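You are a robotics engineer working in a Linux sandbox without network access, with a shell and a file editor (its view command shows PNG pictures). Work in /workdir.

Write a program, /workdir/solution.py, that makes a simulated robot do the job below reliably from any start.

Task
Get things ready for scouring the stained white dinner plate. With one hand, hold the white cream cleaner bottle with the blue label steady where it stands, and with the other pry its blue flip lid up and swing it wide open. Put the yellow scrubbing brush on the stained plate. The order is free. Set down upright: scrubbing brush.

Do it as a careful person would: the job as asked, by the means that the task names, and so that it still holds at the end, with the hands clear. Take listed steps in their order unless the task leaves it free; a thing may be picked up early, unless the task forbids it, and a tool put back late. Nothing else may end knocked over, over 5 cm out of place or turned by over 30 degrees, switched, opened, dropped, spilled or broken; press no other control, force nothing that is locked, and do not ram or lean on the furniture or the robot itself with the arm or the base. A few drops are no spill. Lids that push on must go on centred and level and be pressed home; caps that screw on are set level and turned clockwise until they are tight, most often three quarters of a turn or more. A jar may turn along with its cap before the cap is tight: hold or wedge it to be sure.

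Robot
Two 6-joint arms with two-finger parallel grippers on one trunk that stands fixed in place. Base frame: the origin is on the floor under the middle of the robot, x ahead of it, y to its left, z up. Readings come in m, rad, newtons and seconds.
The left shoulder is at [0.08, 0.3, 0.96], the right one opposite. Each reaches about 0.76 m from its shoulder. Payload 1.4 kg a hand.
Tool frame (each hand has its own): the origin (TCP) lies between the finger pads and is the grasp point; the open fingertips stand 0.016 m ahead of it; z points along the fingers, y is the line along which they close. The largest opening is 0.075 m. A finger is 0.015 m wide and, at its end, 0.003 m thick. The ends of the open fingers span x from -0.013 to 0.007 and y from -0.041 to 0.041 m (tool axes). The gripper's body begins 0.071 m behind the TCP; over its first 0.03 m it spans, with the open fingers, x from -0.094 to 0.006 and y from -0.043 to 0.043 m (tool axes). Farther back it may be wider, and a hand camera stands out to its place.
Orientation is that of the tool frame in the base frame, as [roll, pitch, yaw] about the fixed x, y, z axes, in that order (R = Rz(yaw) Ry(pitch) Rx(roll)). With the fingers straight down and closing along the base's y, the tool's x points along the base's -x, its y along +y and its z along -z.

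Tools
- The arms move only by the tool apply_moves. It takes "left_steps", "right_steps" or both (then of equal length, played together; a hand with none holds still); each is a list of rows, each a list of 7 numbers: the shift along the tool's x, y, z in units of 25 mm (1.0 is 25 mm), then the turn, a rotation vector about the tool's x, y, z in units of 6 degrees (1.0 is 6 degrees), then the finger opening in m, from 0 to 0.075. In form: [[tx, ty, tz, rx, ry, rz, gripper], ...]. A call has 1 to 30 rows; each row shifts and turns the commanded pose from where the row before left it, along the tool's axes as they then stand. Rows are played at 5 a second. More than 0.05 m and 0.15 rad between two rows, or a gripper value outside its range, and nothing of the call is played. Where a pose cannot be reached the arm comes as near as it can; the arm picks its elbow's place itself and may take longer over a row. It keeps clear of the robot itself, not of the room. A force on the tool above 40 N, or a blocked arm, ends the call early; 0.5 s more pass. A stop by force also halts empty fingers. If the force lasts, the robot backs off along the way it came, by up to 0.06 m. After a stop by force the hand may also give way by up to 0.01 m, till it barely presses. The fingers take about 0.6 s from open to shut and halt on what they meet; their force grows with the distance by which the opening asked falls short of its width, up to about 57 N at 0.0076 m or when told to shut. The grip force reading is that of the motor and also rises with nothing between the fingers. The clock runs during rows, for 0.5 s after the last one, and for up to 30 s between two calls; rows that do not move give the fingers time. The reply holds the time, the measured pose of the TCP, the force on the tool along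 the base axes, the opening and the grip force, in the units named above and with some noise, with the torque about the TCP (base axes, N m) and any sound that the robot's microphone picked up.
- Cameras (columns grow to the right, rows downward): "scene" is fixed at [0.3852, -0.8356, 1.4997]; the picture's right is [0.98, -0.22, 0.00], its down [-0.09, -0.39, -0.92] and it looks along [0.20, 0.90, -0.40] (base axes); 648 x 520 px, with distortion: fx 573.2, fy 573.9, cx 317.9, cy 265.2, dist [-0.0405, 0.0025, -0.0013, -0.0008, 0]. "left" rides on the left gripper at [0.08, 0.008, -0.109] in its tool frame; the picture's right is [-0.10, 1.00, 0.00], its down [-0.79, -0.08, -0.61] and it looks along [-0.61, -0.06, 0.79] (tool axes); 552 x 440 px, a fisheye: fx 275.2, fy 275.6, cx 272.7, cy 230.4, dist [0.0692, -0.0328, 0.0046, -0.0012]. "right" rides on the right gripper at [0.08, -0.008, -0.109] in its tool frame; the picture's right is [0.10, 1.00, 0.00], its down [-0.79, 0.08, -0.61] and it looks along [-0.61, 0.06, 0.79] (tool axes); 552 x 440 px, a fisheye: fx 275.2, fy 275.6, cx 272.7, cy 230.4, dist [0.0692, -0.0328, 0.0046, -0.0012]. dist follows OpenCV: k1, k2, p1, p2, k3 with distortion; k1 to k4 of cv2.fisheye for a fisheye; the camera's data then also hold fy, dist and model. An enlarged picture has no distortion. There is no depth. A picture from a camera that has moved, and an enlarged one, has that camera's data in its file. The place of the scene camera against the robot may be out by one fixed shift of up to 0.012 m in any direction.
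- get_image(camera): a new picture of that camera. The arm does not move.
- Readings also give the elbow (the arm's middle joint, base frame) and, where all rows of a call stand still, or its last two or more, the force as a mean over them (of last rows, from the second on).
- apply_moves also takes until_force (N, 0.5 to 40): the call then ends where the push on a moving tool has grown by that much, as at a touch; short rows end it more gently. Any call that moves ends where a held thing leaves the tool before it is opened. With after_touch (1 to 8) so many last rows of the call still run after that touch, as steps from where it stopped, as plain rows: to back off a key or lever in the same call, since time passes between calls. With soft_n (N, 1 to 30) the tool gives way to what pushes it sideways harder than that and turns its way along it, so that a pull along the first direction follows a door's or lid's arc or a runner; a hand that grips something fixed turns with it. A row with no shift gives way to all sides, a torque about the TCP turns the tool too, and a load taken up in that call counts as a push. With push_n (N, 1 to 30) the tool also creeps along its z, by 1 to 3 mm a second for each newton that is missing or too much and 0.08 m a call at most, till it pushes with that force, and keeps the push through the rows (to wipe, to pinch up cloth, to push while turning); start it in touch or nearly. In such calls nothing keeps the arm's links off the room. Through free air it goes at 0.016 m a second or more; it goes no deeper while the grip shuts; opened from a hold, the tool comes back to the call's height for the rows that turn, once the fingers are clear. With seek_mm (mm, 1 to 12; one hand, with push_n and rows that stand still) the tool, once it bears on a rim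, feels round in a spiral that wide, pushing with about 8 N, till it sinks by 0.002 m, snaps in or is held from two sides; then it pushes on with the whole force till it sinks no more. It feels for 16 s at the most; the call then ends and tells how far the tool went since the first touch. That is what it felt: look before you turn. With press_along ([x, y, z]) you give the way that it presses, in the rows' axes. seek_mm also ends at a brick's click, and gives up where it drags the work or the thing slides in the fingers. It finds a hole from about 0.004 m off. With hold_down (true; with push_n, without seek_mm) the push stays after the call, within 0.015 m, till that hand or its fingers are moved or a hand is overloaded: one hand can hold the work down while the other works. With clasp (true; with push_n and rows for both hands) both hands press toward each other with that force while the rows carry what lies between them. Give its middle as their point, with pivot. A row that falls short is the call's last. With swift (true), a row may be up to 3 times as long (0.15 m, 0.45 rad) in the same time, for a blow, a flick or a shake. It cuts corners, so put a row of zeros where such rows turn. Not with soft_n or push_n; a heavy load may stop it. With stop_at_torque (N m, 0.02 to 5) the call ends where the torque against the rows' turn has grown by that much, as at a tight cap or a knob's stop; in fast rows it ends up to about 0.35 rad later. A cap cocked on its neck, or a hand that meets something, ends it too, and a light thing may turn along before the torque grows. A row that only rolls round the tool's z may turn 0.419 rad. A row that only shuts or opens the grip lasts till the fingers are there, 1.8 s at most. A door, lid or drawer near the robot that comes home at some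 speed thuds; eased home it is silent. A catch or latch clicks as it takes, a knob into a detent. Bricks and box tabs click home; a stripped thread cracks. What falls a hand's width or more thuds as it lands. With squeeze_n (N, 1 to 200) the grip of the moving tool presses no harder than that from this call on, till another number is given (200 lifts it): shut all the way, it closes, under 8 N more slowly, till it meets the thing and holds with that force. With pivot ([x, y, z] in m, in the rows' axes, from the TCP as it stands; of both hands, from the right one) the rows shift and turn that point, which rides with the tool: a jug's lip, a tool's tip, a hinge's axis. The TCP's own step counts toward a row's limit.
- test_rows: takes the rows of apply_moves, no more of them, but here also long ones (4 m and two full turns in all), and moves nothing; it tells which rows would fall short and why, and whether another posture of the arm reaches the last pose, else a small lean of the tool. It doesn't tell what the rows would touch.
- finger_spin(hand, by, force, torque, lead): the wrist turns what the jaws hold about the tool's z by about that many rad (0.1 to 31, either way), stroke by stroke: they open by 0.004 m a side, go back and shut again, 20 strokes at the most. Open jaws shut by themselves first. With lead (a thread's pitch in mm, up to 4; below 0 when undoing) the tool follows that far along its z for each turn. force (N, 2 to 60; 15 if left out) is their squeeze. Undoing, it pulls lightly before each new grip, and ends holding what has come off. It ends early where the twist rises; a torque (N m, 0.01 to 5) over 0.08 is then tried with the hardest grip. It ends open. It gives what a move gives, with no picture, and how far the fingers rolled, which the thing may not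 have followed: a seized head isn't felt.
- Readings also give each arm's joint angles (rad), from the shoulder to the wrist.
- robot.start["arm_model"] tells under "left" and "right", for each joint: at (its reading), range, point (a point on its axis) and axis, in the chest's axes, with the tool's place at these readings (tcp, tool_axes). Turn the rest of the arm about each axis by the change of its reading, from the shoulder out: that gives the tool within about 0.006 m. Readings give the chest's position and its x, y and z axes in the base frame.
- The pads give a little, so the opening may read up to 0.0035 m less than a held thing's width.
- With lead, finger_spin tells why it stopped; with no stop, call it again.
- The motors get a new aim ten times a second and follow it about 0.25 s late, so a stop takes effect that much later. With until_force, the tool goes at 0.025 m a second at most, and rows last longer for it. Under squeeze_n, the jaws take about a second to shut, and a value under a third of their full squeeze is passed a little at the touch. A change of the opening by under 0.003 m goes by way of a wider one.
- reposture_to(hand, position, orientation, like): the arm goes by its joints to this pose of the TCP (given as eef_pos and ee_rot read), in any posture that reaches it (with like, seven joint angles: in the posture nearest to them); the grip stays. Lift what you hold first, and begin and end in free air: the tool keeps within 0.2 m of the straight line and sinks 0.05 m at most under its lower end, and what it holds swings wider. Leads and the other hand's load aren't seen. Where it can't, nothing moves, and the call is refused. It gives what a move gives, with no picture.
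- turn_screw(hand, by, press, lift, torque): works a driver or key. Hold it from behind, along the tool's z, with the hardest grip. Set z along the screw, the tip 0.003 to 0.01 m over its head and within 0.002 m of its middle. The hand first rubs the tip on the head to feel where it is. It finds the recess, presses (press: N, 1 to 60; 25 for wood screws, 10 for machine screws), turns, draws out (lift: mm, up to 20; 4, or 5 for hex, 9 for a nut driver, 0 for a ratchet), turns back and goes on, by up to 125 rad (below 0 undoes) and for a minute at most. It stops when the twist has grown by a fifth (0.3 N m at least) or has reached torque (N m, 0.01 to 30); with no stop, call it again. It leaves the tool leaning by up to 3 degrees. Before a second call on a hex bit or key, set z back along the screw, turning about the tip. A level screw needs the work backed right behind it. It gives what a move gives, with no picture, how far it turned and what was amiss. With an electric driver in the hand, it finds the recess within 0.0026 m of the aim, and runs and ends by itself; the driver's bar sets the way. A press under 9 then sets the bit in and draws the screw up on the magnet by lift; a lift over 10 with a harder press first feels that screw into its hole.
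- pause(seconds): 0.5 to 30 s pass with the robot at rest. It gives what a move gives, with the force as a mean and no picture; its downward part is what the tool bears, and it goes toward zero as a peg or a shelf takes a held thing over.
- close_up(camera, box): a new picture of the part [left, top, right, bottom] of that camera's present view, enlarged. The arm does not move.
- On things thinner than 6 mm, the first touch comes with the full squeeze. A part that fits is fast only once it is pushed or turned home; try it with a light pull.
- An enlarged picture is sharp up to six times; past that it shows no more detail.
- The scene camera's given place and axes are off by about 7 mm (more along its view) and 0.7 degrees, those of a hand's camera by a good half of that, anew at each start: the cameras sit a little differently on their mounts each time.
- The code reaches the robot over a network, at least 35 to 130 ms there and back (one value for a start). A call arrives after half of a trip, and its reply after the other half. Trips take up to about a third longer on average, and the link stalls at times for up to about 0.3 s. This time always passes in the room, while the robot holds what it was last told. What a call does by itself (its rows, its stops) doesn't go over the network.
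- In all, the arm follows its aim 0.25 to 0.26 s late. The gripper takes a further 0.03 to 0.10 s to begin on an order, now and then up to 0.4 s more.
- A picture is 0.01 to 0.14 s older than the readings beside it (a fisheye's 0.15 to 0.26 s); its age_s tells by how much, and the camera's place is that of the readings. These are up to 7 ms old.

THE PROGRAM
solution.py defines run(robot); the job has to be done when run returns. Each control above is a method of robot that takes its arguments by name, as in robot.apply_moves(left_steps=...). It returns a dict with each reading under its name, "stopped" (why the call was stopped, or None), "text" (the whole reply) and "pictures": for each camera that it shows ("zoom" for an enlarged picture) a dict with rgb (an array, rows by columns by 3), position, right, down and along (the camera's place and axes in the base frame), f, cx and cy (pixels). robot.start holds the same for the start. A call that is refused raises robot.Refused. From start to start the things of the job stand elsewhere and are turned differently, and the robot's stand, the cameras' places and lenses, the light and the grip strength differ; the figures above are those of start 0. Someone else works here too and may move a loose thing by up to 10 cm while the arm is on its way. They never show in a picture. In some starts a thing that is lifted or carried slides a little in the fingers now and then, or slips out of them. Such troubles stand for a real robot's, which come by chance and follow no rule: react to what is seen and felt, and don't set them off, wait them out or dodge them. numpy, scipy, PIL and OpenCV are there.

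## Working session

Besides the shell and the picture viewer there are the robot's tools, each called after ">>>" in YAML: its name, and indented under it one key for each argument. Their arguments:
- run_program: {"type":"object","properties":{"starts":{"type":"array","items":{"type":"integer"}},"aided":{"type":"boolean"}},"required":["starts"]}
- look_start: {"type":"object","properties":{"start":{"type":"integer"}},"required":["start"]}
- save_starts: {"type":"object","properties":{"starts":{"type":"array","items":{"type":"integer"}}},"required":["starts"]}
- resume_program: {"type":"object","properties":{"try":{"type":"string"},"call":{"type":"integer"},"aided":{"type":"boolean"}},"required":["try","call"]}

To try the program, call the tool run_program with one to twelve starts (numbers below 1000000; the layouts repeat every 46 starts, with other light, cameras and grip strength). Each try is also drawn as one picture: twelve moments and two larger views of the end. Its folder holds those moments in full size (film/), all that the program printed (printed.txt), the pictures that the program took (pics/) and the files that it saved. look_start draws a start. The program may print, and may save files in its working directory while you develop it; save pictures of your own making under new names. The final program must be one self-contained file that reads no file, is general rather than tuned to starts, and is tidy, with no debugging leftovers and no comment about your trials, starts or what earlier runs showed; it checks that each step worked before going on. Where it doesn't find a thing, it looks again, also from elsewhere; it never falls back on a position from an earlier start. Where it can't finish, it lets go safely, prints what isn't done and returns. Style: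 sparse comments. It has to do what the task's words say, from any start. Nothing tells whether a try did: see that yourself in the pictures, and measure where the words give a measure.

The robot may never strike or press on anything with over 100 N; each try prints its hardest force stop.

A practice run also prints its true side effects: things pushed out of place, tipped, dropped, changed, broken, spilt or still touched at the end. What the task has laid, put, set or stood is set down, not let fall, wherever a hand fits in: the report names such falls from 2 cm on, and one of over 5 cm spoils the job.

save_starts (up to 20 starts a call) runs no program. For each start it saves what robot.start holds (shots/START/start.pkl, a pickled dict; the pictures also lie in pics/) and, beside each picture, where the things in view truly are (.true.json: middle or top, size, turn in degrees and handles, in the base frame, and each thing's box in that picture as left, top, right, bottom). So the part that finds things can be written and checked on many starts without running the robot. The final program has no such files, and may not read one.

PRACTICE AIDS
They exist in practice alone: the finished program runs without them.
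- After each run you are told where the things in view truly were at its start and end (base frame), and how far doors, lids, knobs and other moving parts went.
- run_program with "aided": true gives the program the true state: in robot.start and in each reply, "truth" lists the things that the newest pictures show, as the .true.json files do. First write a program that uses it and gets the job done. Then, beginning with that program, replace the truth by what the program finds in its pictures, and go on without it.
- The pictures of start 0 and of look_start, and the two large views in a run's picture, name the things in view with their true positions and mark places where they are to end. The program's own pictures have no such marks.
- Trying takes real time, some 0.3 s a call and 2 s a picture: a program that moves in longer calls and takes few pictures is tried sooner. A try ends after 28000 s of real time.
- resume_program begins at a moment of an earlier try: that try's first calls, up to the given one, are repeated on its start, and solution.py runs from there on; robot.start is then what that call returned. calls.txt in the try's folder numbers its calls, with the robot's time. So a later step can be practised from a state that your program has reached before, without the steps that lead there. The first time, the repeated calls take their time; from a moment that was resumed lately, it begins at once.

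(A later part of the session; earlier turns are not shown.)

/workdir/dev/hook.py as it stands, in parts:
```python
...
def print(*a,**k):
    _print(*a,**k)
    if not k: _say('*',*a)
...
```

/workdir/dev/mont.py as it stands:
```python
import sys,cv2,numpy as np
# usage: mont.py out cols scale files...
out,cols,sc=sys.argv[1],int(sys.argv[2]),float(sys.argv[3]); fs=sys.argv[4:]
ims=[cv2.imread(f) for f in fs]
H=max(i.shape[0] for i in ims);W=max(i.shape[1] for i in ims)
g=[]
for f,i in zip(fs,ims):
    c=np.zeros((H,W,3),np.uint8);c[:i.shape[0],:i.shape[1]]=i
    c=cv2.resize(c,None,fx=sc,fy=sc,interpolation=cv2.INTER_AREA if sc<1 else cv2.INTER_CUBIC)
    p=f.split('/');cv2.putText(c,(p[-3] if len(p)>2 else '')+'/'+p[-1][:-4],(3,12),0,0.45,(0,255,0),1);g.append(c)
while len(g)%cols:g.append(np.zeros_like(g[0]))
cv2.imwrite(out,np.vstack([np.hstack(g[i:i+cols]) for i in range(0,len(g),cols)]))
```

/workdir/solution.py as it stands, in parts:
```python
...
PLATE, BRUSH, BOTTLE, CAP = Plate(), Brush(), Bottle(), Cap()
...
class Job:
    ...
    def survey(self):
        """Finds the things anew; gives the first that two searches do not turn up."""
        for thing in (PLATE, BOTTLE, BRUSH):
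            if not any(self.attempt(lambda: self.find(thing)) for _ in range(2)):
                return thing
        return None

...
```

View /workdir/runs/090_start1482/film.png

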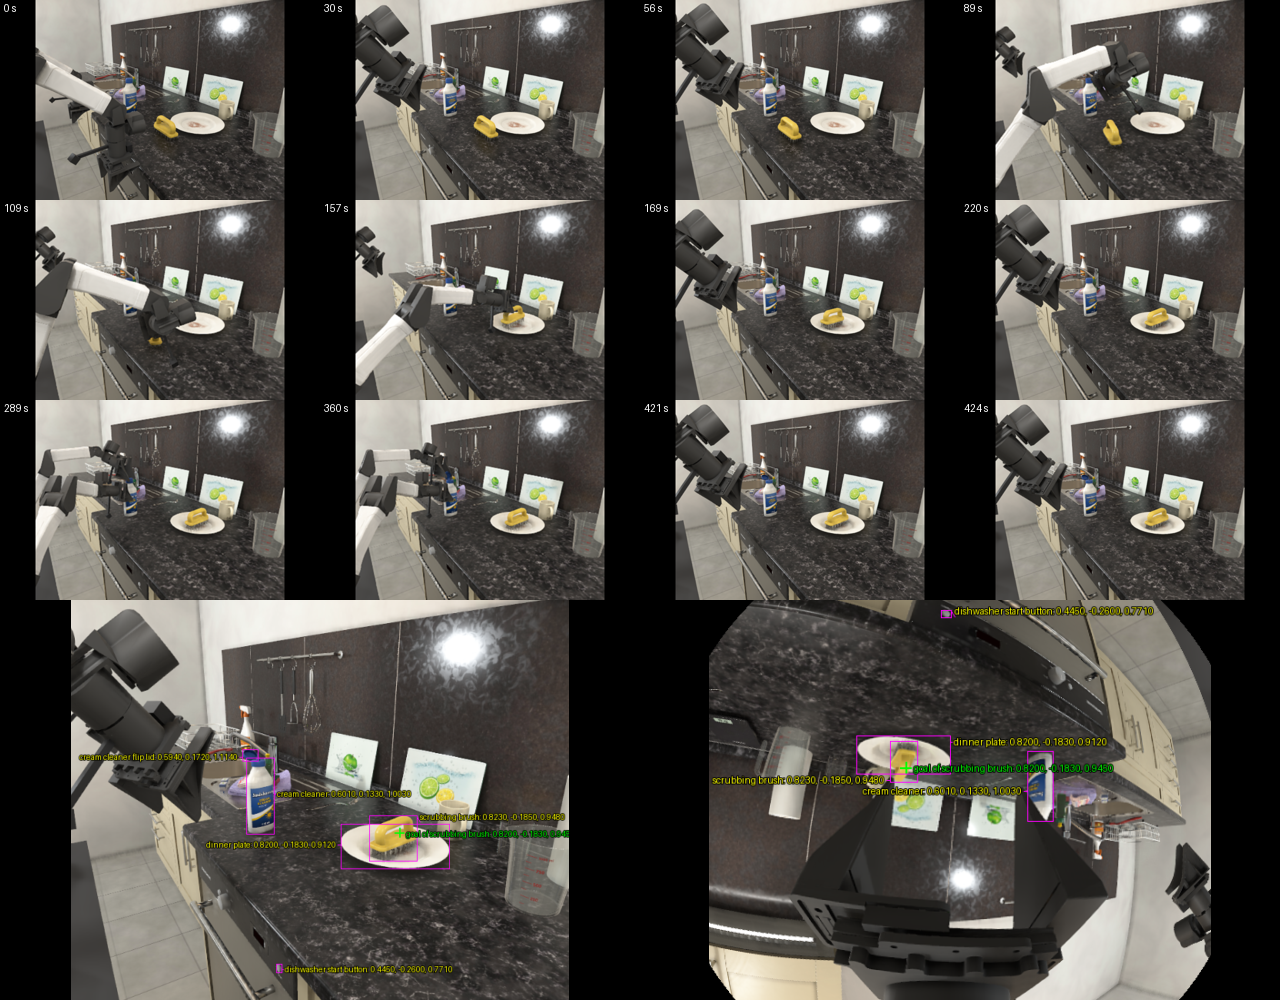

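>>> run_program:
  starts: [1486,1487,1488,1489,1490,1491,1492,1493,1494,1495,1496,1497]

```text
start 1486: the program ran to its end; ended at 495 s after 361 calls; force stops 0; side effects: none; picture: runs/091_start1486/film.png
truly, at the start (base frame, m): cream cleaner middle [0.588, 0.196, 1.003], turned -145.0 degrees; cream cleaner flip lid middle [0.588, 0.196, 1.11], turned to -0.0 degrees (shut 0.0, open 150.0); scrubbing brush middle [0.514, -0.113, 0.942], turned 85.0 degrees; dinner plate middle [0.785, -0.166, 0.912], turned 94.0 degrees; dishwasher start button middle [0.495, -0.21, 0.771], slid to -0.0 (shut 0.0, open 0.002); dishwasher power button middle [0.495, 0.13, 0.771], slid to -0.0 (shut 0.0, open 0.002); dishwasher program dial middle [0.486, 0.07, 0.777], turned to 0.0 degrees (shut 0.0, open 240.0); middle cupboard drawer middle [0.706, -0.536, 0.771], slid to 0.0 (shut 0.0, open 0.473)
truly, at the end (base frame, m): cream cleaner middle [0.587, 0.194, 1.003], turned -145.0 degrees; cream cleaner flip lid middle [0.609, 0.162, 1.114], turned to 147.8 degrees (shut 0.0, open 150.0); scrubbing brush middle [0.782, -0.166, 0.948], turned 8.0 degrees; dinner plate middle [0.785, -0.166, 0.912], turned 94.0 degrees; dishwasher start button middle [0.495, -0.21, 0.771], slid to -0.0 (shut 0.0, open 0.002)
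truly, parts that move: cream cleaner flip lid turns from 0 (shut) to 150 (open) degrees: -0 at the start, -0 to 147.8 on the way, 147.8 at the end; dishwasher start button slides from 0 (shut) to 2 (open) mm: -0 at the start, -0 to -0 on the way, -0 at the end; dishwasher power button slides from 0 (shut) to 2 (open) mm: -0 at the start, -0 to -0 on the way, -0 at the end; dishwasher program dial turns from 0 (shut) to 240 (open) degrees: 0 at the start, 0 to 0 on the way, 0 at the end; middle cupboard drawer slides from 0 (shut) to 473 (open) mm: 0 at the start, 0 to 0 on the way, 0 at the end; pull nozzle slides from 0 (shut) to 4 (open) mm: -0 at the start, -0 to -0 on the way, -0 at the end
the right hand was stopped: stopped in row 3 (right hand): the held thing left the tool; the commanded pose is now the measured one

start 1487: the program ran to its end; ended at 336 s after 237 calls; force stops 0; side effects: none; picture: runs/091_start1487/film.png
truly, at the start (base frame, m): cream cleaner middle [0.531, 0.028, 1.003], turned 90.0 degrees; cream cleaner flip lid middle [0.531, 0.028, 1.11], turned to -0.0 degrees (shut 0.0, open 150.0); scrubbing brush middle [0.512, -0.216, 0.942], turned 141.0 degrees; dinner plate middle [0.752, -0.2, 0.912], turned -90.0 degrees; dishwasher power button middle [0.395, 0.23, 0.771], slid to -0.0 (shut 0.0, open 0.002); dishwasher program dial middle [0.386, 0.17, 0.777], turned to 0.0 degrees (shut 0.0, open 240.0); dishwasher start button middle [0.395, -0.11, 0.771], slid to -0.0 (shut 0.0, open 0.002); middle cupboard drawer middle [0.606, -0.436, 0.771], slid to 0.0 (shut 0.0, open 0.473)
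truly, at the end (base frame, m): cream cleaner middle [0.53, 0.027, 1.003], turned 90.0 degrees; cream cleaner flip lid middle [0.491, 0.028, 1.114], turned to 150.0 degrees (shut 0.0, open 150.0); scrubbing brush middle [0.749, -0.197, 0.948], turned -169.0 degrees; dinner plate middle [0.752, -0.2, 0.912], turned -90.0 degrees; dishwasher power button middle [0.395, 0.23, 0.771], slid to -0.0 (shut 0.0, open 0.002); dishwasher program dial middle [0.386, 0.17, 0.777], turned to 0.0 degrees (shut 0.0, open 240.0); dishwasher start button middle [0.395, -0.11, 0.771], slid to -0.0 (shut 0.0, open 0.002)
truly, parts that move: cream cleaner flip lid turns from 0 (shut) to 150 (open) degrees: -0 at the start, -0 to 150 on the way, 150 at the end; dishwasher power button slides from 0 (shut) to 2 (open) mm: -0 at the start, -0 to -0 on the way, -0 at the end; dishwasher program dial turns from 0 (shut) to 240 (open) degrees: 0 at the start, 0 to 0 on the way, 0 at the end; dishwasher start button slides from 0 (shut) to 2 (open) mm: -0 at the start, -0 to -0 on the way, -0 at the end; middle cupboard drawer slides from 0 (shut) to 473 (open) mm: 0 at the start, 0 to 0 on the way, 0 at the end

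start 1488: the program ran to its end; ended at 374 s after 258 calls; force stops 0; side effects: none; picture: runs/091_start1488/film.png
truly, at the start (base frame, m): cream cleaner middle [0.474, 0.073, 1.003], turned 137.0 degrees; cream cleaner flip lid middle [0.474, 0.073, 1.11], turned to -0.0 degrees (shut 0.0, open 150.0); scrubbing brush middle [0.555, -0.127, 0.942], turned -66.0 degrees; dinner plate middle [0.771, -0.12, 0.912], turned -90.0 degrees; dishwasher power button middle [0.445, 0.28, 0.771], slid to -0.0 (shut 0.0, open 0.002); dishwasher program dial middle [0.436, 0.22, 0.777], turned to 0.0 degrees (shut 0.0, open 240.0); dishwasher start button middle [0.445, -0.06, 0.771], slid to -0.0 (shut 0.0, open 0.002); middle cupboard drawer middle [0.656, -0.386, 0.771], slid to 0.0 (shut 0.0, open 0.473)
truly, at the end (base frame, m): cream cleaner middle [0.474, 0.071, 1.003], turned 137.0 degrees; cream cleaner flip lid middle [0.447, 0.042, 1.114], turned to 150.0 degrees (shut 0.0, open 150.0); scrubbing brush middle [0.776, -0.119, 0.948], turned 3.0 degrees; dinner plate middle [0.771, -0.12, 0.912], turned -90.0 degrees; dishwasher program dial middle [0.436, 0.22, 0.777], turned to 0.0 degrees (shut 0.0, open 240.0)
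truly, parts that move: cream cleaner flip lid turns from 0 (shut) to 150 (open) degrees: -0 at the start, -0 to 150 on the way, 150 at the end; dishwasher power button slides from 0 (shut) to 2 (open) mm: -0 at the start, -0 to -0 on the way, -0 at the end; dishwasher program dial turns from 0 (shut) to 240 (open) degrees: 0 at the start, 0 to 0 on the way, 0 at the end; dishwasher start button slides from 0 (shut) to 2 (open) mm: -0 at the start, -0 to -0 on the way, -0 at the end; middle cupboard drawer slides from 0 (shut) to 473 (open) mm: 0 at the start, 0 to 0 on the way, 0 at the end
the right hand does not see the brush where it was

start 1489: the program ran to its end; ended at 337 s after 234 calls; force stops 0; side effects: none; picture: runs/091_start1489/film.png
truly, at the start (base frame, m): cream cleaner middle [0.458, 0.106, 1.003], turned -31.0 degrees; cream cleaner flip lid middle [0.458, 0.106, 1.11], turned to -0.0 degrees (shut 0.0, open 150.0); scrubbing brush middle [0.54, -0.135, 0.942], turned -45.0 degrees; dinner plate middle [0.77, -0.23, 0.912], turned -90.0 degrees; dishwasher power button middle [0.395, 0.23, 0.771], slid to -0.0 (shut 0.0, open 0.002); dishwasher program dial middle [0.386, 0.17, 0.777], turned to 0.0 degrees (shut 0.0, open 240.0); dishwasher start button middle [0.395, -0.11, 0.771], slid to -0.0 (shut 0.0, open 0.002); middle cupboard drawer middle [0.606, -0.436, 0.771], slid to 0.0 (shut 0.0, open 0.473)
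truly, at the end (base frame, m): cream cleaner middle [0.458, 0.104, 1.003], turned -31.0 degrees; cream cleaner flip lid middle [0.478, 0.137, 1.115], turned to 144.2 degrees (shut 0.0, open 150.0); scrubbing brush middle [0.768, -0.229, 0.948], turned 6.0 degrees; dinner plate middle [0.77, -0.23, 0.912], turned -90.0 degrees; dishwasher program dial middle [0.386, 0.17, 0.777], turned to 0.0 degrees (shut 0.0, open 240.0); dishwasher start button middle [0.395, -0.11, 0.771], slid to -0.0 (shut 0.0, open 0.002)
truly, parts that move: cream cleaner flip lid turns from 0 (shut) to 150 (open) degrees: -0 at the start, -0 to 144.2 on the way, 144.2 at the end; dishwasher power button slides from 0 (shut) to 2 (open) mm: -0 at the start, -0 to -0 on the way, -0 at the end; dishwasher program dial turns from 0 (shut) to 240 (open) degrees: 0 at the start, 0 to 0 on the way, 0 at the end; dishwasher start button slides from 0 (shut) to 2 (open) mm: -0 at the start, -0 to -0 on the way, -0 at the end; middle cupboard drawer slides from 0 (shut) to 473 (open) mm: 0 at the start, 0 to 0 on the way, 0 at the end

start 1490: the program ran to its end; ended at 314 s after 219 calls; force stops 0; side effects: none; picture: runs/091_start1490/film.png
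truly, at the start (base frame, m): cream cleaner middle [0.393, 0.281, 1.003], turned 98.0 degrees; cream cleaner flip lid middle [0.393, 0.281, 1.11], turned to -0.0 degrees (shut 0.0, open 150.0); scrubbing brush middle [0.433, 0.156, 0.942], turned -180.0 degrees; dinner plate middle [0.751, -0.033, 0.912], turned 179.0 degrees; dishwasher start button middle [0.395, -0.06, 0.771], slid to -0.0 (shut 0.0, open 0.002); middle cupboard drawer middle [0.606, -0.386, 0.771], slid to 0.0 (shut 0.0, open 0.473); dishwasher power button middle [0.395, 0.28, 0.771], slid to -0.0 (shut 0.0, open 0.002); dishwasher program dial middle [0.386, 0.22, 0.777], turned to 0.0 degrees (shut 0.0, open 240.0); teaspoon middle [0.65, -0.55, 0.907], turned -90.0 degrees
truly, at the end (base frame, m): cream cleaner middle [0.392, 0.283, 1.003], turned 99.0 degrees; cream cleaner flip lid middle [0.353, 0.276, 1.114], turned to 150.0 degrees (shut 0.0, open 150.0); scrubbing brush middle [0.757, -0.03, 0.948], turned -159.0 degrees; dinner plate middle [0.754, -0.032, 0.912], turned 179.0 degrees; dishwasher program dial middle [0.386, 0.22, 0.777], turned to 0.0 degrees (shut 0.0, open 240.0)
truly, parts that move: cream cleaner flip lid turns from 0 (shut) to 150 (open) degrees: -0 at the start, -0 to 150 on the way, 150 at the end; dishwasher start button slides from 0 (shut) to 2 (open) mm: -0 at the start, -0 to -0 on the way, -0 at the end; middle cupboard drawer slides from 0 (shut) to 473 (open) mm: 0 at the start, 0 to 0 on the way, 0 at the end; dishwasher power button slides from 0 (shut) to 2 (open) mm: -0 at the start, -0 to -0 on the way, -0 at the end; dishwasher program dial turns from 0 (shut) to 240 (open) degrees: 0 at the start, 0 to 0 on the way, 0 at the end

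start 1491: the program ran to its end; ended at 303 s after 212 calls; force stops 0; side effects: none; picture: runs/091_start1491/film.png
truly, at the start (base frame, m): cream cleaner middle [0.407, 0.122, 1.003], turned 13.0 degrees; cream cleaner flip lid middle [0.407, 0.122, 1.11], turned to -0.0 degrees (shut 0.0, open 150.0); scrubbing brush middle [0.527, -0.021, 0.942], turned -173.0 degrees; dinner plate middle [0.77, -0.162, 0.912], turned -90.0 degrees; dishwasher power button middle [0.395, 0.18, 0.771], slid to -0.0 (shut 0.0, open 0.002); dishwasher start button middle [0.395, -0.16, 0.771], slid to -0.0 (shut 0.0, open 0.002); dishwasher program dial middle [0.386, 0.12, 0.777], turned to 0.0 degrees (shut 0.0, open 240.0); middle cupboard drawer middle [0.606, -0.486, 0.771], slid to 0.0 (shut 0.0, open 0.473)
truly, at the end (base frame, m): cream cleaner middle [0.407, 0.124, 1.003], turned 13.0 degrees; cream cleaner flip lid middle [0.398, 0.162, 1.114], turned to 150.0 degrees (shut 0.0, open 150.0); scrubbing brush middle [0.766, -0.163, 0.948], turned -170.0 degrees; dinner plate middle [0.77, -0.162, 0.912], turned -90.0 degrees; dishwasher start button middle [0.395, -0.16, 0.771], slid to -0.0 (shut 0.0, open 0.002); dishwasher program dial middle [0.386, 0.12, 0.777], turned to 0.0 degrees (shut 0.0, open 240.0)
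truly, parts that move: cream cleaner flip lid turns from 0 (shut) to 150 (open) degrees: -0 at the start, -0 to 150 on the way, 150 at the end; dishwasher power button slides from 0 (shut) to 2 (open) mm: -0 at the start, -0 to -0 on the way, -0 at the end; dishwasher start button slides from 0 (shut) to 2 (open) mm: -0 at the start, -0 to -0 on the way, -0 at the end; dishwasher program dial turns from 0 (shut) to 240 (open) degrees: 0 at the start, 0 to 0 on the way, 0 at the end; middle cupboard drawer slides from 0 (shut) to 473 (open) mm: 0 at the start, 0 to 0 on the way, 0 at the end
the right hand was stopped: stopped in row 1 (right hand): the held thing left the tool; the commanded pose is now the measured one

start 1492: the program ran to its end; ended at 435 s after 290 calls; force stops 0; side effects: none; picture: runs/091_start1492/film.png
truly, at the start (base frame, m): cream cleaner middle [0.605, 0.04, 1.003], turned 110.0 degrees; cream cleaner flip lid middle [0.605, 0.04, 1.11], turned to -0.0 degrees (shut 0.0, open 150.0); scrubbing brush middle [0.467, -0.019, 0.942], turned 101.0 degrees; dinner plate middle [0.82, -0.187, 0.912], turned -90.0 degrees; dishwasher power button middle [0.445, 0.28, 0.771], slid to -0.0 (shut 0.0, open 0.002); dishwasher program dial middle [0.436, 0.22, 0.777], turned to 0.0 degrees (shut 0.0, open 240.0); dishwasher start button middle [0.445, -0.06, 0.771], slid to -0.0 (shut 0.0, open 0.002); middle cupboard drawer middle [0.656, -0.386, 0.771], slid to 0.0 (shut 0.0, open 0.473)
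truly, at the end (base frame, m): cream cleaner middle [0.604, 0.039, 1.003], turned 109.0 degrees; cream cleaner flip lid middle [0.567, 0.026, 1.114], turned to 150.0 degrees (shut 0.0, open 150.0); scrubbing brush middle [0.823, -0.184, 0.948], turned 5.0 degrees; dinner plate middle [0.82, -0.187, 0.912], turned -90.0 degrees; dishwasher program dial middle [0.436, 0.22, 0.777], turned to 0.0 degrees (shut 0.0, open 240.0)
truly, parts that move: cream cleaner flip lid turns from 0 (shut) to 150 (open) degrees: -0 at the start, -0 to 150 on the way, 150 at the end; dishwasher power button slides from 0 (shut) to 2 (open) mm: -0 at the start, -0 to -0 on the way, -0 at the end; dishwasher program dial turns from 0 (shut) to 240 (open) degrees: 0 at the start, 0 to 0 on the way, 0 at the end; dishwasher start button slides from 0 (shut) to 2 (open) mm: -0 at the start, -0 to -0 on the way, -0 at the end; middle cupboard drawer slides from 0 (shut) to 473 (open) mm: 0 at the start, 0 to 0 on the way, 0 at the end

start 1493: the program ran to its end; ended at 680 s after 497 calls; force stops 0; side effects: none; picture: runs/091_start1493/film.png
truly, at the start (base frame, m): cream cleaner middle [0.559, 0.11, 1.003], turned 151.0 degrees; cream cleaner flip lid middle [0.559, 0.11, 1.11], turned to -0.0 degrees (shut 0.0, open 150.0); scrubbing brush middle [0.547, -0.146, 0.942], turned -144.0 degrees; dinner plate middle [0.818, -0.125, 0.912], turned 92.0 degrees; dishwasher start button middle [0.495, -0.21, 0.771], slid to -0.0 (shut 0.0, open 0.002); dishwasher power button middle [0.495, 0.13, 0.771], slid to -0.0 (shut 0.0, open 0.002); dishwasher program dial middle [0.486, 0.07, 0.777], turned to 0.0 degrees (shut 0.0, open 240.0); middle cupboard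 drawer middle [0.706, -0.536, 0.771], slid to 0.0 (shut 0.0, open 0.473)
truly, at the end (base frame, m): cream cleaner middle [0.56, 0.107, 1.003], turned 146.0 degrees; cream cleaner flip lid middle [0.538, 0.074, 1.114], turned to 150.0 degrees (shut 0.0, open 150.0); scrubbing brush middle [0.816, -0.122, 0.948], turned -168.0 degrees; dinner plate middle [0.818, -0.125, 0.912], turned 92.0 degrees
truly, parts that move: cream cleaner flip lid turns from 0 (shut) to 150 (open) degrees: -0 at the start, -0 to 150 on the way, 150 at the end; dishwasher start button slides from 0 (shut) to 2 (open) mm: -0 at the start, -0 to -0 on the way, -0 at the end; dishwasher power button slides from 0 (shut) to 2 (open) mm: -0 at the start, -0 to -0 on the way, -0 at the end; dishwasher program dial turns from 0 (shut) to 240 (open) degrees: 0 at the start, 0 to 0 on the way, 0 at the end; middle cupboard drawer slides from 0 (shut) to 473 (open) mm: 0 at the start, 0 to 0 on the way, 0 at the end
the right hand was stopped: stopped in row 2 (right hand): the held thing left the tool; the commanded pose is now the measured one
the right hand was stopped: stopped in row 1 (right hand): the held thing left the tool; the commanded pose is now the measured one
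the right hand was stopped: stopped in row 1 (right hand): the held thing left the tool; the commanded pose is now the measured one

start 1494: the program ran to its end; ended at 311 s after 210 calls; force stops 0; side effects: none; picture: runs/091_start1494/film.png
truly, at the start (base frame, m): cream cleaner middle [0.492, 0.198, 1.003], turned 49.0 degrees; cream cleaner flip lid middle [0.492, 0.198, 1.11], turned to -0.0 degrees (shut 0.0, open 150.0); scrubbing brush middle [0.506, -0.078, 0.942], turned -122.0 degrees; dinner plate middle [0.82, -0.185, 0.912], turned -90.0 degrees; dishwasher start button middle [0.445, -0.26, 0.771], slid to -0.0 (shut 0.0, open 0.002); dishwasher power button middle [0.445, 0.08, 0.771], slid to -0.0 (shut 0.0, open 0.002); dishwasher program dial middle [0.436, 0.02, 0.777], turned to 0.0 degrees (shut 0.0, open 240.0)
truly, at the end (base frame, m): cream cleaner middle [0.494, 0.199, 1.003], turned 49.0 degrees; cream cleaner flip lid middle [0.464, 0.225, 1.114], turned to 150.0 degrees (shut 0.0, open 150.0); scrubbing brush middle [0.821, -0.184, 0.948], turned -172.0 degrees; dinner plate middle [0.819, -0.185, 0.912], turned -90.0 degrees; dishwasher start button middle [0.445, -0.26, 0.771], slid to -0.0 (shut 0.0, open 0.002)
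truly, parts that move: cream cleaner flip lid turns from 0 (shut) to 150 (open) degrees: -0 at the start, -0 to 150 on the way, 150 at the end; dishwasher start button slides from 0 (shut) to 2 (open) mm: -0 at the start, -0 to -0 on the way, -0 at the end; dishwasher power button slides from 0 (shut) to 2 (open) mm: -0 at the start, -0 to -0 on the way, -0 at the end; dishwasher program dial turns from 0 (shut) to 240 (open) degrees: 0 at the start, 0 to 0 on the way, 0 at the end; pull nozzle slides from 0 (shut) to 4 (open) mm: -0 at the start, -0 to -0 on the way, -0 at the end

start 1495: the program ran to its end; ended at 356 s after 250 calls; force stops 0; side effects: none; picture: runs/091_start1495/film.png
truly, at the start (base frame, m): cream cleaner middle [0.534, 0.281, 1.003], turned -112.0 degrees; cream cleaner flip lid middle [0.534, 0.281, 1.11], turned to -0.0 degrees (shut 0.0, open 150.0); scrubbing brush middle [0.503, 0.029, 0.942], turned -25.0 degrees; dinner plate middle [0.77, -0.09, 0.912], turned -90.0 degrees; dishwasher power button middle [0.395, 0.23, 0.771], slid to -0.0 (shut 0.0, open 0.002); dishwasher program dial middle [0.386, 0.17, 0.777], turned to 0.0 degrees (shut 0.0, open 240.0); dishwasher start button middle [0.395, -0.11, 0.771], slid to -0.0 (shut 0.0, open 0.002); middle cupboard drawer middle [0.606, -0.436, 0.771], slid to 0.0 (shut 0.0, open 0.473)
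truly, at the end (base frame, m): cream cleaner middle [0.534, 0.282, 1.003], turned -112.0 degrees; cream cleaner flip lid middle [0.57, 0.267, 1.114], turned to 147.1 degrees (shut 0.0, open 150.0); scrubbing brush middle [0.775, -0.091, 0.948], turned 17.0 degrees; dinner plate middle [0.771, -0.09, 0.912], turned -90.0 degrees; dishwasher power button middle [0.395, 0.23, 0.771], slid to -0.0 (shut 0.0, open 0.002); dishwasher program dial middle [0.386, 0.17, 0.777], turned to 0.0 degrees (shut 0.0, open 240.0)
truly, parts that move: cream cleaner flip lid turns from 0 (shut) to 150 (open) degrees: -0 at the start, -0 to 147.1 on the way, 147.1 at the end; dishwasher power button slides from 0 (shut) to 2 (open) mm: -0 at the start, -0 to -0 on the way, -0 at the end; dishwasher program dial turns from 0 (shut) to 240 (open) degrees: 0 at the start, 0 to 0 on the way, 0 at the end; dishwasher start button slides from 0 (shut) to 2 (open) mm: -0 at the start, -0 to -0 on the way, -0 at the end; middle cupboard drawer slides from 0 (shut) to 473 (open) mm: 0 at the start, 0 to 0 on the way, 0 at the end; pull nozzle slides from 0 (shut) to 4 (open) mm: -0 at the start, -0 to -0 on the way, -0 at the end
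the brush has been moved

start 1496: the program ran to its end; ended at 350 s after 263 calls; force stops 0; side effects: none; picture: runs/091_start1496/film.png
truly, at the start (base frame, m): cream cleaner middle [0.516, 0.172, 1.003], turned 76.0 degrees; cream cleaner flip lid middle [0.516, 0.172, 1.11], turned to -0.0 degrees (shut 0.0, open 150.0); scrubbing brush middle [0.579, -0.039, 0.942], turned 41.0 degrees; dinner plate middle [0.82, -0.16, 0.912], turned -90.0 degrees; dishwasher start button middle [0.445, -0.26, 0.771], slid to -0.0 (shut 0.0, open 0.002); dishwasher power button middle [0.445, 0.08, 0.771], slid to -0.0 (shut 0.0, open 0.002); dishwasher program dial middle [0.436, 0.02, 0.777], turned to 0.0 degrees (shut 0.0, open 240.0)
truly, at the end (base frame, m): cream cleaner middle [0.497, 0.19, 1.003], turned 82.0 degrees; cream cleaner flip lid middle [0.46, 0.195, 1.118], turned to 137.5 degrees (shut 0.0, open 150.0); scrubbing brush middle [0.82, -0.16, 0.948], turned 11.0 degrees; dinner plate middle [0.82, -0.16, 0.912], turned -90.0 degrees; dishwasher start button middle [0.445, -0.26, 0.771], slid to -0.0 (shut 0.0, open 0.002)
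truly, parts that move: cream cleaner flip lid turns from 0 (shut) to 150 (open) degrees: -0 at the start, -0 to 150 on the way, 137.5 at the end; dishwasher start button slides from 0 (shut) to 2 (open) mm: -0 at the start, -0 to -0 on the way, -0 at the end; dishwasher power button slides from 0 (shut) to 2 (open) mm: -0 at the start, -0 to -0 on the way, -0 at the end; dishwasher program dial turns from 0 (shut) to 240 (open) degrees: 0 at the start, 0 to 0 on the way, 0 at the end; pull nozzle slides from 0 (shut) to 4 (open) mm: -0 at the start, -0 to -0 on the way, -0 at the end

start 1497: the program ran to its end; ended at 321 s after 222 calls; force stops 0; side effects: none; picture: runs/091_start1497/film.png
truly, at the start (base frame, m): cream cleaner middle [0.621, 0.212, 1.003], turned 84.0 degrees; cream cleaner flip lid middle [0.621, 0.212, 1.11], turned to -0.0 degrees (shut 0.0, open 150.0); scrubbing brush middle [0.623, -0.103, 0.942], turned 89.0 degrees; dinner plate middle [0.82, -0.159, 0.912], turned -90.0 degrees; dishwasher start button middle [0.445, -0.26, 0.771], slid to -0.0 (shut 0.0, open 0.002); dishwasher power button middle [0.445, 0.08, 0.771], slid to -0.0 (shut 0.0, open 0.002); dishwasher program dial middle [0.436, 0.02, 0.777], turned to 0.0 degrees (shut 0.0, open 240.0)
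truly, at the end (base frame, m): cream cleaner middle [0.621, 0.214, 1.003], turned 74.0 degrees; cream cleaner flip lid middle [0.583, 0.225, 1.114], turned to 150.0 degrees (shut 0.0, open 150.0); scrubbing brush middle [0.818, -0.159, 0.948], turned 34.0 degrees; dinner plate middle [0.82, -0.159, 0.912], turned -90.0 degrees; dishwasher start button middle [0.445, -0.26, 0.771], slid to -0.0 (shut 0.0, open 0.002)
truly, parts that move: cream cleaner flip lid turns from 0 (shut) to 150 (open) degrees: -0 at the start, -0 to 150 on the way, 150 at the end; dishwasher start button slides from 0 (shut) to 2 (open) mm: -0 at the start, -0 to -0 on the way, -0 at the end; dishwasher power button slides from 0 (shut) to 2 (open) mm: -0 at the start, -0 to -0 on the way, -0 at the end; dishwasher program dial turns from 0 (shut) to 240 (open) degrees: 0 at the start, 0 to 0 on the way, 0 at the end; pull nozzle slides from 0 (shut) to 4 (open) mm: -0 at the start, -0 to -0 on the way, -0 at the end; plug ring turns from 0 (shut) to 100 (open) degrees: -0 at the start, -0 to -0 on the way, -0 at the end
```

View /workdir/runs/091_start1496/film.png

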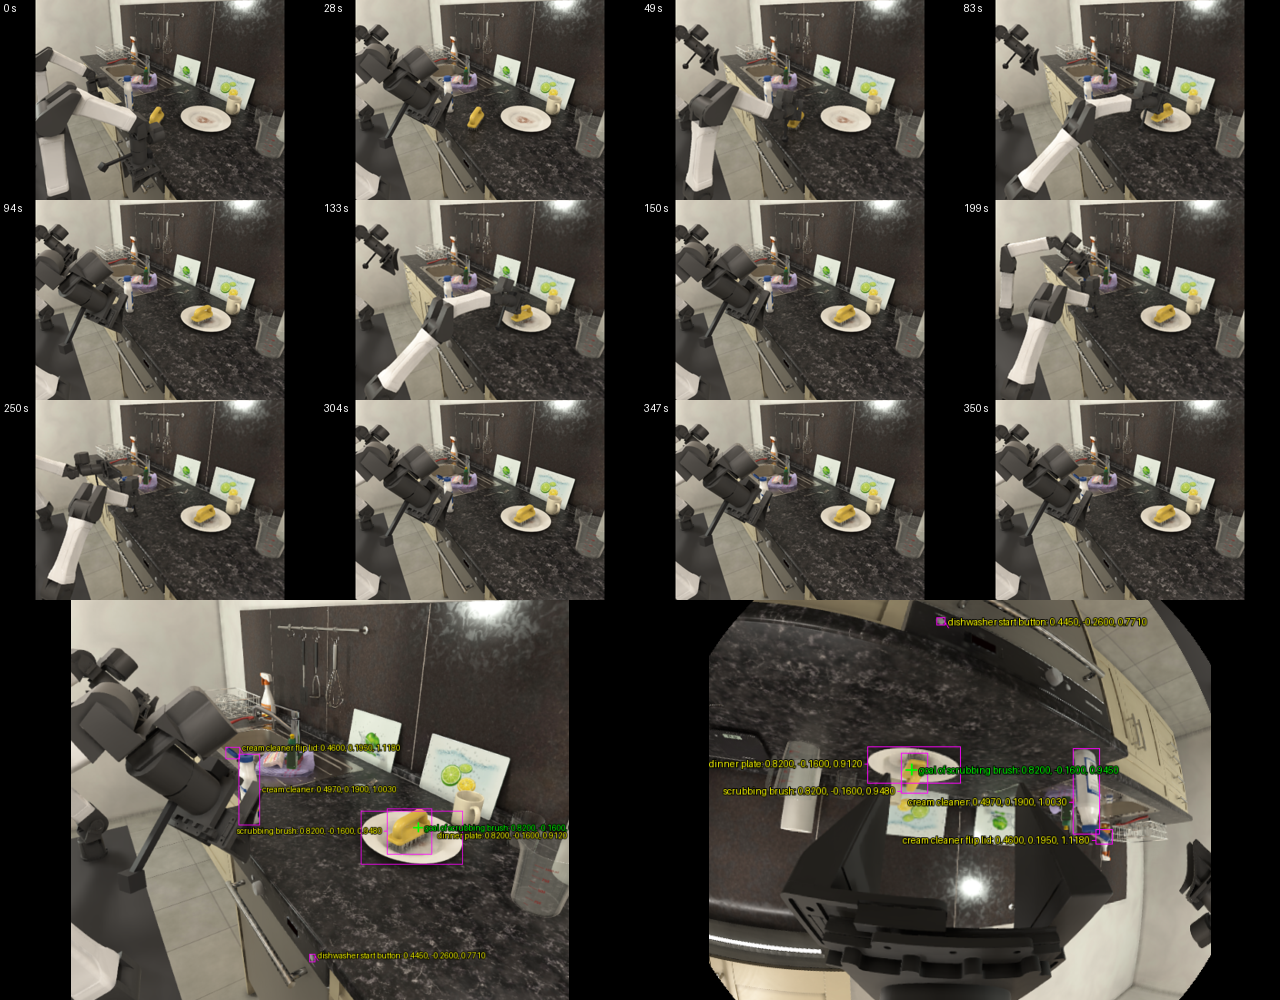

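```bash
cd /workdir; d=runs/091_start1496; tail -150 $d/calls.txt | awk '{printf "%s:%s:%s ", $1,$2,substr($4,1,3)}'; echo; ls $d/pics | grep png | tail -50 | tr '\n' ' '; ls $d/film
```

```text
114:144.8:app 115:150.1:app 116:150.1:get 117:150.4:clo 118:150.5:get 119:150.9:clo 120:151.3:get 121:151.6:clo 122:154.3:app 123:158.2:app 124:158.2:clo 125:160.7:app 126:160.7:clo 127:160.9:clo 128:162.3:app 129:164.7:app 130:165.4:app 131:167.8:app 132:167.9:clo 133:169.3:app 134:171.7:app 135:171.7:clo 136:173.1:app 137:175.4:app 138:177.9:app 139:178.7:app 140:179.4:app 141:180.8:app 142:184.7:app 143:187.0:app 144:187.1:clo 145:189.1:app 146:191.4:app 147:191.5:clo 148:193.1:app 149:195.5:app 150:195.6:clo 151:196.9:app 152:199.3:app 153:199.3:clo 154:200.4:app 155:202.7:app 156:202.8:clo 157:204.2:app 158:207.2:app 159:208.7:app 160:208.8:clo 161:211.7:app 162:214.0:app 163:214.8:app 164:217.2:app 165:217.2:clo 166:218.0:app 167:220.4:app 168:221.1:app 169:223.5:app 170:224.3:app 171:226.6:app 172:226.7:clo 173:229.3:app 174:232.3:app 175:234.1:app 176:234.1:clo 177:236.7:app 178:239.1:app 179:239.2:clo 180:240.0:app 181:242.3:app 182:242.4:clo 183:245.0:app 184:248.0:app 185:249.7:app 186:249.8:clo 187:252.3:app 188:254.7:app 189:255.4:app 190:257.8:app 191:257.9:clo 192:260.5:app 193:263.5:app 194:264.9:app 195:264.9:clo 196:267.8:app 197:270.1:app 198:270.2:clo 199:271.0:app 200:273.4:app 201:273.4:clo 202:276.0:app 203:279.0:app 204:280.4:app 205:280.4:clo 206:281.9:app 207:284.2:app 208:289.4:app 209:290.4:app 210:290.4:clo 211:292.0:app 212:294.3:app 213:299.5:app 214:299.6:get 215:299.8:clo 216:299.9:get 217:300.4:clo 218:300.7:clo 219:301.1:clo 220:301.5:clo 221:302.1:get 222:303.2:clo 223:303.6:clo 224:304.1:get 225:304.4:clo 226:306.0:app 227:309.6:app 228:309.7:clo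 229:312.2:app 230:312.2:clo 231:312.4:clo 232:314.0:app 233:316.4:app 234:316.5:clo 235:317.9:app 236:320.2:app 237:321.1:app 238:323.4:app 239:323.5:clo 240:324.9:app 241:327.2:app 242:328.0:app 243:330.4:app 244:332.9:app 245:334.6:app 246:335.4:app 247:336.3:app 248:337.1:app 249:337.9:app 250:339.2:app 251:341.6:app 252:346.8:app 253:346.9:get 254:347.1:clo 255:347.2:get 256:347.6:clo 257:347.9:clo 258:348.2:clo 259:348.5:get 260:349.3:clo 261:349.6:clo 262:350.1:get 263:350.4:clo 
149_zoom.png 150_zoom.png 155_zoom.png 159_zoom.png 169_zoom.png 173_zoom.png 176_zoom.png 180_zoom.png 183_zoom.png 187_zoom.png 193_zoom.png 201_zoom.png 205_zoom.png 209_zoom.png 212_zoom.png 217_zoom.png 222_zoom.png 227_zoom.png 230_zoom.png 233_zoom.png 238_zoom.png 243_zoom.png 248_scene.png 249_zoom.png 250_scene.png 251_zoom.png 252_zoom.png 253_zoom.png 254_zoom.png 255_left.png 256_zoom.png 257_zoom.png 258_scene.png 259_zoom.png 262_zoom.png 264_zoom.png 265_zoom.png 268_zoom.png 274_zoom.png 289_scene.png 290_zoom.png 291_scene.png 292_zoom.png 293_zoom.png 294_zoom.png 295_left.png 296_zoom.png 297_zoom.png 298_scene.png 299_zoom.png 00_0s.png
01_28s.png
02_49s.png
03_83s.png
04_94s.png
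05_133s.png
06_150s.png
07_199s.png
08_250s.png
09_304s.png
10_347s.png
11_350s.png
```

```bash
cd /workdir; d=runs/091_start1496/pics; python dev/mont.py dev/m.png 4 0.5 $d/251_zoom.png $d/252_zoom.png $d/254_zoom.png $d/256_zoom.png $d/257_zoom.png $d/265_zoom.png $d/268_zoom.png $d/274_zoom.png; cat src/[0-9]*.py dev/hook.py > solution.py; cat >> solution.py <<'E'
_VERBOSE=0
def _run(robot):
    job = Job(robot)
    job.lid_touched = True
    job.known[BOTTLE] = np.array([.516,.172,1.106,0,0,76,148.])
    job.known[PLATE] = np.array([.82,-.16,.9,0,0,0.])
    job.known[BRUSH] = np.array([.82,-.16,.908,0,0,11.,0])
    job.survey()
    print(job.known[BOTTLE])
E
```

```text
(no output)
```

View /workdir/dev/m.png

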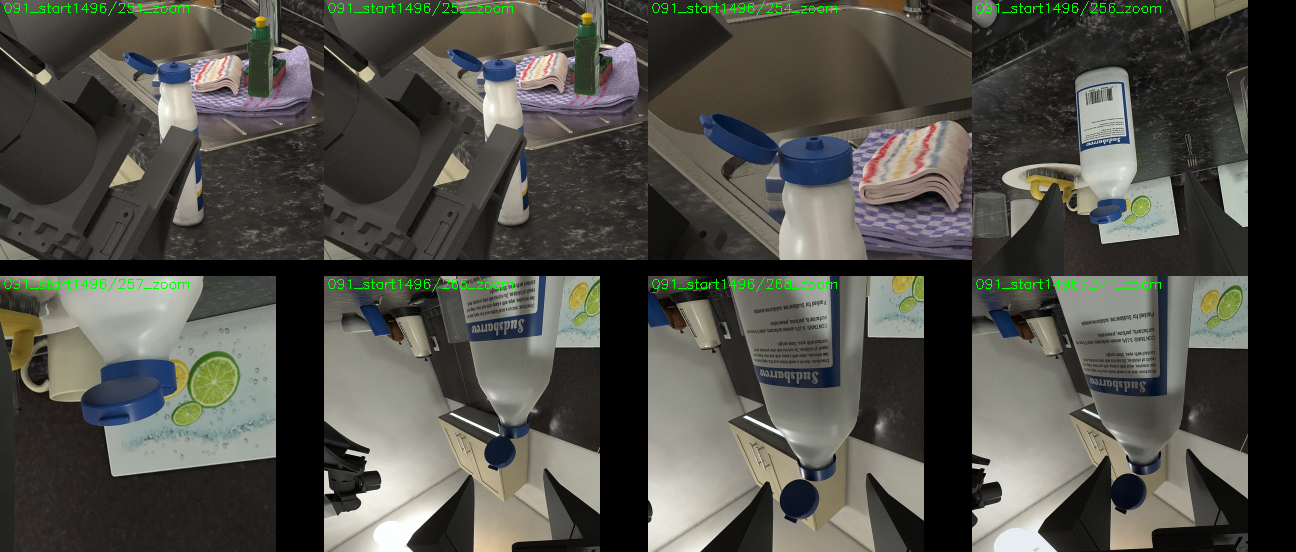

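>>> resume_program:
  try: "091_start1496"
  call: 213
  aided: true

```text
start 1496: the program ran to its end; ended at 305 s after 12 calls; force stops 0; side effects: none; picture: runs/092_start1496/film.png
truly, at the start (base frame, m): cream cleaner middle [0.516, 0.172, 1.003], turned 76.0 degrees; cream cleaner flip lid middle [0.516, 0.172, 1.11], turned to -0.0 degrees (shut 0.0, open 150.0); scrubbing brush middle [0.579, -0.039, 0.942], turned 41.0 degrees; dinner plate middle [0.82, -0.16, 0.912], turned -90.0 degrees; dishwasher start button middle [0.445, -0.26, 0.771], slid to -0.0 (shut 0.0, open 0.002); dishwasher power button middle [0.445, 0.08, 0.771], slid to -0.0 (shut 0.0, open 0.002); dishwasher program dial middle [0.436, 0.02, 0.777], turned to 0.0 degrees (shut 0.0, open 240.0)
truly, at the end (base frame, m): cream cleaner middle [0.516, 0.173, 1.003], turned 76.0 degrees; cream cleaner flip lid middle [0.478, 0.183, 1.114], turned to 150.0 degrees (shut 0.0, open 150.0); scrubbing brush middle [0.82, -0.16, 0.948], turned 11.0 degrees; dinner plate middle [0.82, -0.16, 0.912], turned -90.0 degrees; dishwasher start button middle [0.445, -0.26, 0.771], slid to -0.0 (shut 0.0, open 0.002)
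truly, parts that move: cream cleaner flip lid turns from 0 (shut) to 150 (open) degrees: -0 at the start, -0 to 150 on the way, 150 at the end; dishwasher start button slides from 0 (shut) to 2 (open) mm: -0 at the start, -0 to -0 on the way, -0 at the end; dishwasher power button slides from 0 (shut) to 2 (open) mm: -0 at the start, -0 to -0 on the way, -0 at the end; dishwasher program dial turns from 0 (shut) to 240 (open) degrees: 0 at the start, 0 to 0 on the way, 0 at the end; pull nozzle slides from 0 (shut) to 4 (open) mm: -0 at the start, -0 to -0 on the way, -0 at the end
[  0.50367232   0.16682406   1.105        0.           0.
  72.60601006 150.5214899 ]
```

```bash
cd /workdir; cat runs/092_start1496/dbg.txt; sed -n 262,302p src/1_vision.py; sed -n 352,454p src/1_vision.py
```

```text
fit01 c2 Plate q0.86 [800 -146 907|-0.2 0.2 0.0] true [820 -160 900|0.0 0.0 -90.0] H 0.04
fit02 c4 Bottle q0.55 [491 187 1101|0.5 -0.2 79.6|148] true [516 173 1106|0.0 0.0 76.0|150] H 0.04
fit03 c5 Bottle q0.55 [491 187 1101|0.6 -0.2 79.6|148] true [516 173 1106|0.0 0.0 76.0|150] H 0.04
fit04 c6 Bottle q0.17 [576 439 1097|0.1 0.2 13.2|148] true [516 173 1106|0.0 0.0 76.0|150] H 0.04
fit05 c7 Cap q0.87 [490 183 1102|0.5 -0.4 79.8|149] true [516 173 1106|0.0 0.0 76.0|150] H 
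fit06 c9 Bottle q0.80 [504 167 1101|-2.3 -1.9 72.6|148] true [516 173 1106|0.0 0.0 76.0|150] H 0.04
fit07 c10 Cap q0.96 [509 164 1099|-1.4 0.9 73.6|151] true [516 173 1106|0.0 0.0 76.0|150] H 
fit08 c12 Brush q0.97 [798 -148 906|0.3 0.7 12.5|0] true [820 -160 906|0.0 0.0 11.0] H 0.04
* [  0.50367232   0.16682406   1.105        0.           0.
  72.60601006 150.5214899 ]
# ---------------------------------------------------------------- the things, as convex parts

def ring(radius, z, n=40):
    a = np.linspace(0, 2 * np.pi, n, endpoint=False)
    return np.column_stack([np.column_stack([np.cos(a), np.sin(a)]) * radius, np.full(n, z)])


class Thing:
    farthest, foot = 1.0, 0.0
    least, likely, sure = 0.3, 0.45, 0.62  # qualities of a fit: to follow it, to accept it, to look no further

    def visible(self, eye):
        return self.parts, []

    def stances(self, x):
        """The ways it may rest there, each with the doubt that it must overcome."""
        return [(x, 0)]

    def whole(self, view, x):
        """Whether the view shows the part that tells it from other things of its colour."""
        return True

    def pose(self, x):
        return frame(x)

    def placed(self, x, vertices):
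        return apply(self.pose(x), vertices)

    def corners(self, x):
        return self.placed(x, np.vstack(self.parts))

    def solid(self, x):
        return carried(self.pose(x), self.balls)


class Plate(Thing):
    name, colour, middle, grain, yaws = "plate", staticmethod(china), 0.02 * Z, 0.005, [0]
    parts = [np.vstack([ring(0.135, 0.024), ring(0.135, 0.021), ring(0.08, 0.0)])]
    balls = np.array([[*p, 0.014] for p in np.vstack([ring(0.122, 0.012, 36), ring(0.095, 0.006, 24)])])



    def placed(self, x, vertices):
        n = len(self.lid) + len(self.tab)
        return super().placed(x, np.vstack([apply(self.swing(x[6]), vertices[:n]), vertices[n:]]))


class Bottle(Cap):
    """The cap with the blue of the front and back labels."""
    name, middle, grain, yaws, farthest = "bottle", -0.08 * Z, 0.002, range(0, 360, 15), 0.85
    foot = 0.205
    balls = np.array([[x, 0, z, 0.025] for x in (-0.017, 0.017) for z in np.linspace(-0.185, -0.06, 6)]
                     + [[0, 0, -0.035, 0.027], [0, 0, -0.003, 0.023]])

    def __init__(self):
        self.parts, self.normals = list(Cap.parts), []
        for side, half, top, bottom in ((-1, 0.0378, -0.071, -0.186), (1, 0.0345, -0.089, -0.180)):
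            xs = half * np.array([-1, -0.91, -0.75, -0.45, 0, 0.45, 0.75, 0.91, 1])
            edge = np.column_stack([xs, side * 0.0234 * (1 - abs(xs / 0.04) ** 2.6) ** (1 / 2.6), 0 * xs])
            for k, (a, b) in enumerate(zip(edge, edge[1:])):
                solid = side < 0 or k in (0, 7)
                for band in [(top, bottom)] if solid else [(top, top - 0.01), (bottom + 0.003, bottom)]:
                    self.parts.append(np.array([p + z * Z for p in (a, b) for z in band]))
                    self.normals.append(side * unit(np.cross(Z, b - a)))

    def visible(self, eye):
        cap, blinds = super().visible(eye)
        labels = [part for part, normal in zip(self.parts[3:], self.normals) if unit(eye - part[0]) @ normal > 0.03]
        return cap + labels, blinds[:1]

    def whole(self, view, x):
        return sample(blue(view.rgb), view.project(apply(frame(x), ring(0.012, -0.006)))).mean() > 0.3


PLATE, BRUSH, BOTTLE, CAP = Plate(), Brush(), Bottle(), Cap()
LID_ANGLES = range(0, 151, 10)


def standing(thing, xy, yaw=0.0):
    return np.array([*xy[:2], COUNTER + thing.foot, 0, 0, yaw] + [0] * (thing is not PLATE))


def turned(x, yaws):
    return [np.r_[x[:5], yaw, x[6:]] for yaw in yaws]


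def candidates(view, thing):
    """Places on the counter where the thing may stand, the likeliest first."""
    tone, guesses, places = thing.colour(view.rgb), [], []
    for xy in product(np.arange(0.35, 0.96, 0.1), np.arange(-0.75, 0.56, 0.1)):
        x = standing(thing, xy)
        middle = x[:3] + thing.middle
        left, top, right, bottom = view.box(middle, 0.05)
        ahead = unit(middle - view.pos) @ view.axes[2] > 0.5
        if ahead and view.inside(view.project(middle)) and tone[top:bottom, left:right].max() > 0.7:
            guesses += turned(x, thing.yaws[::3])
    for overlap, x in search(view, tone, thing, guesses, 0.06):
        ray = x[:3] + thing.middle - view.pos
        x[:3] += ray * (standing(thing, x)[2] - x[2]) / min(ray[2], -0.05)
        fresh = all(norm(x[:2] - other[:2]) > 0.1 for other in places)
        if overlap > 0.15 and fresh and norm(x[:2]) < thing.farthest:
            places.append(x)
    return places[:3]


def locate(view, thing, guesses, radius, spread):
    """Best fit near the guesses: its quality, from 0 to 1, and its parameters."""
    tone, best = thing.colour(view.rgb), (0.0, guesses[0])
    for _, x in search(view, tone, thing, guesses, radius)[:5]:
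        prior = np.r_[guesses[0][:5], x[5:]]
        match, x = fit(view, tone, thing, prior, spread[:len(x)], [0.008, 0.006, 0.004, 0.003, 0.002, 0.001], x)
        for overlap, _ in search(view, tone, thing, [x], 0):
            best = max(best, (np.sqrt(match * max(overlap, 0)), x), key=lambda item: item[0])
    return best


def locate_lid(view, x, angles):
    """Fits the cap at each of the lid's angles; those near x's own are preferred."""
    spread = [0.0012 if len(angles) == 1 else 0.003] * 3 + [1.5, 1.5, 2]
    fits = [locate(view, CAP, [np.r_[x[:6], angle]], 0.012, spread + [2 if angle > 8 else 0.2]) for angle in angles]
    return max(fits, key=lambda item: item[0] - 0.002 * min(abs(item[1][6] - x[6]), 35))


FINGERTIPS = np.array([[0.0045, -0.0392, 0.015], [0.0045, 0.0392, 0.015]])


def mount_error(view):
    """The shift of a hand's camera that puts the open fingertips where they are seen; all in the tool frame."""
    grey, across, known = view.rgb.mean(2), [], []
    for tip in FINGERTIPS:
        r = int(0.014 * view.scale(tip))
        left, top = np.maximum(view.project(tip).astype(int) - r, 0)
        patch = grey[top:top + 2 * r, left:left + 2 * r]
        dark = (patch < 0.55 * np.percentile(patch[:r // 2], 25)).astype(np.uint8)
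        dark = cv2.morphologyEx(dark, cv2.MORPH_OPEN, np.ones((3, 3), np.uint8))  # drops thin lines in the background
        _, labels = cv2.connectedComponents(dark)
        v, u = np.nonzero(labels == np.bincount(labels[-1], minlength=2)[1:].argmax() + 1)
        if len(v) < 100 or v.min() == 0:
            return None
        ray = view.ray(np.array([left + u[v < v.min() + r / 12].mean(), top + v.min()]))
        across.append(np.eye(3) - np.outer(ray, ray))
        known.append(across[-1] @ (tip - view.pos))
    error, residual = np.linalg.lstsq(np.vstack(across), np.hstack(known), rcond=None)[:2]
    return error if residual[0] < 0.002 ** 2 and norm(error) < 0.025 else None
```

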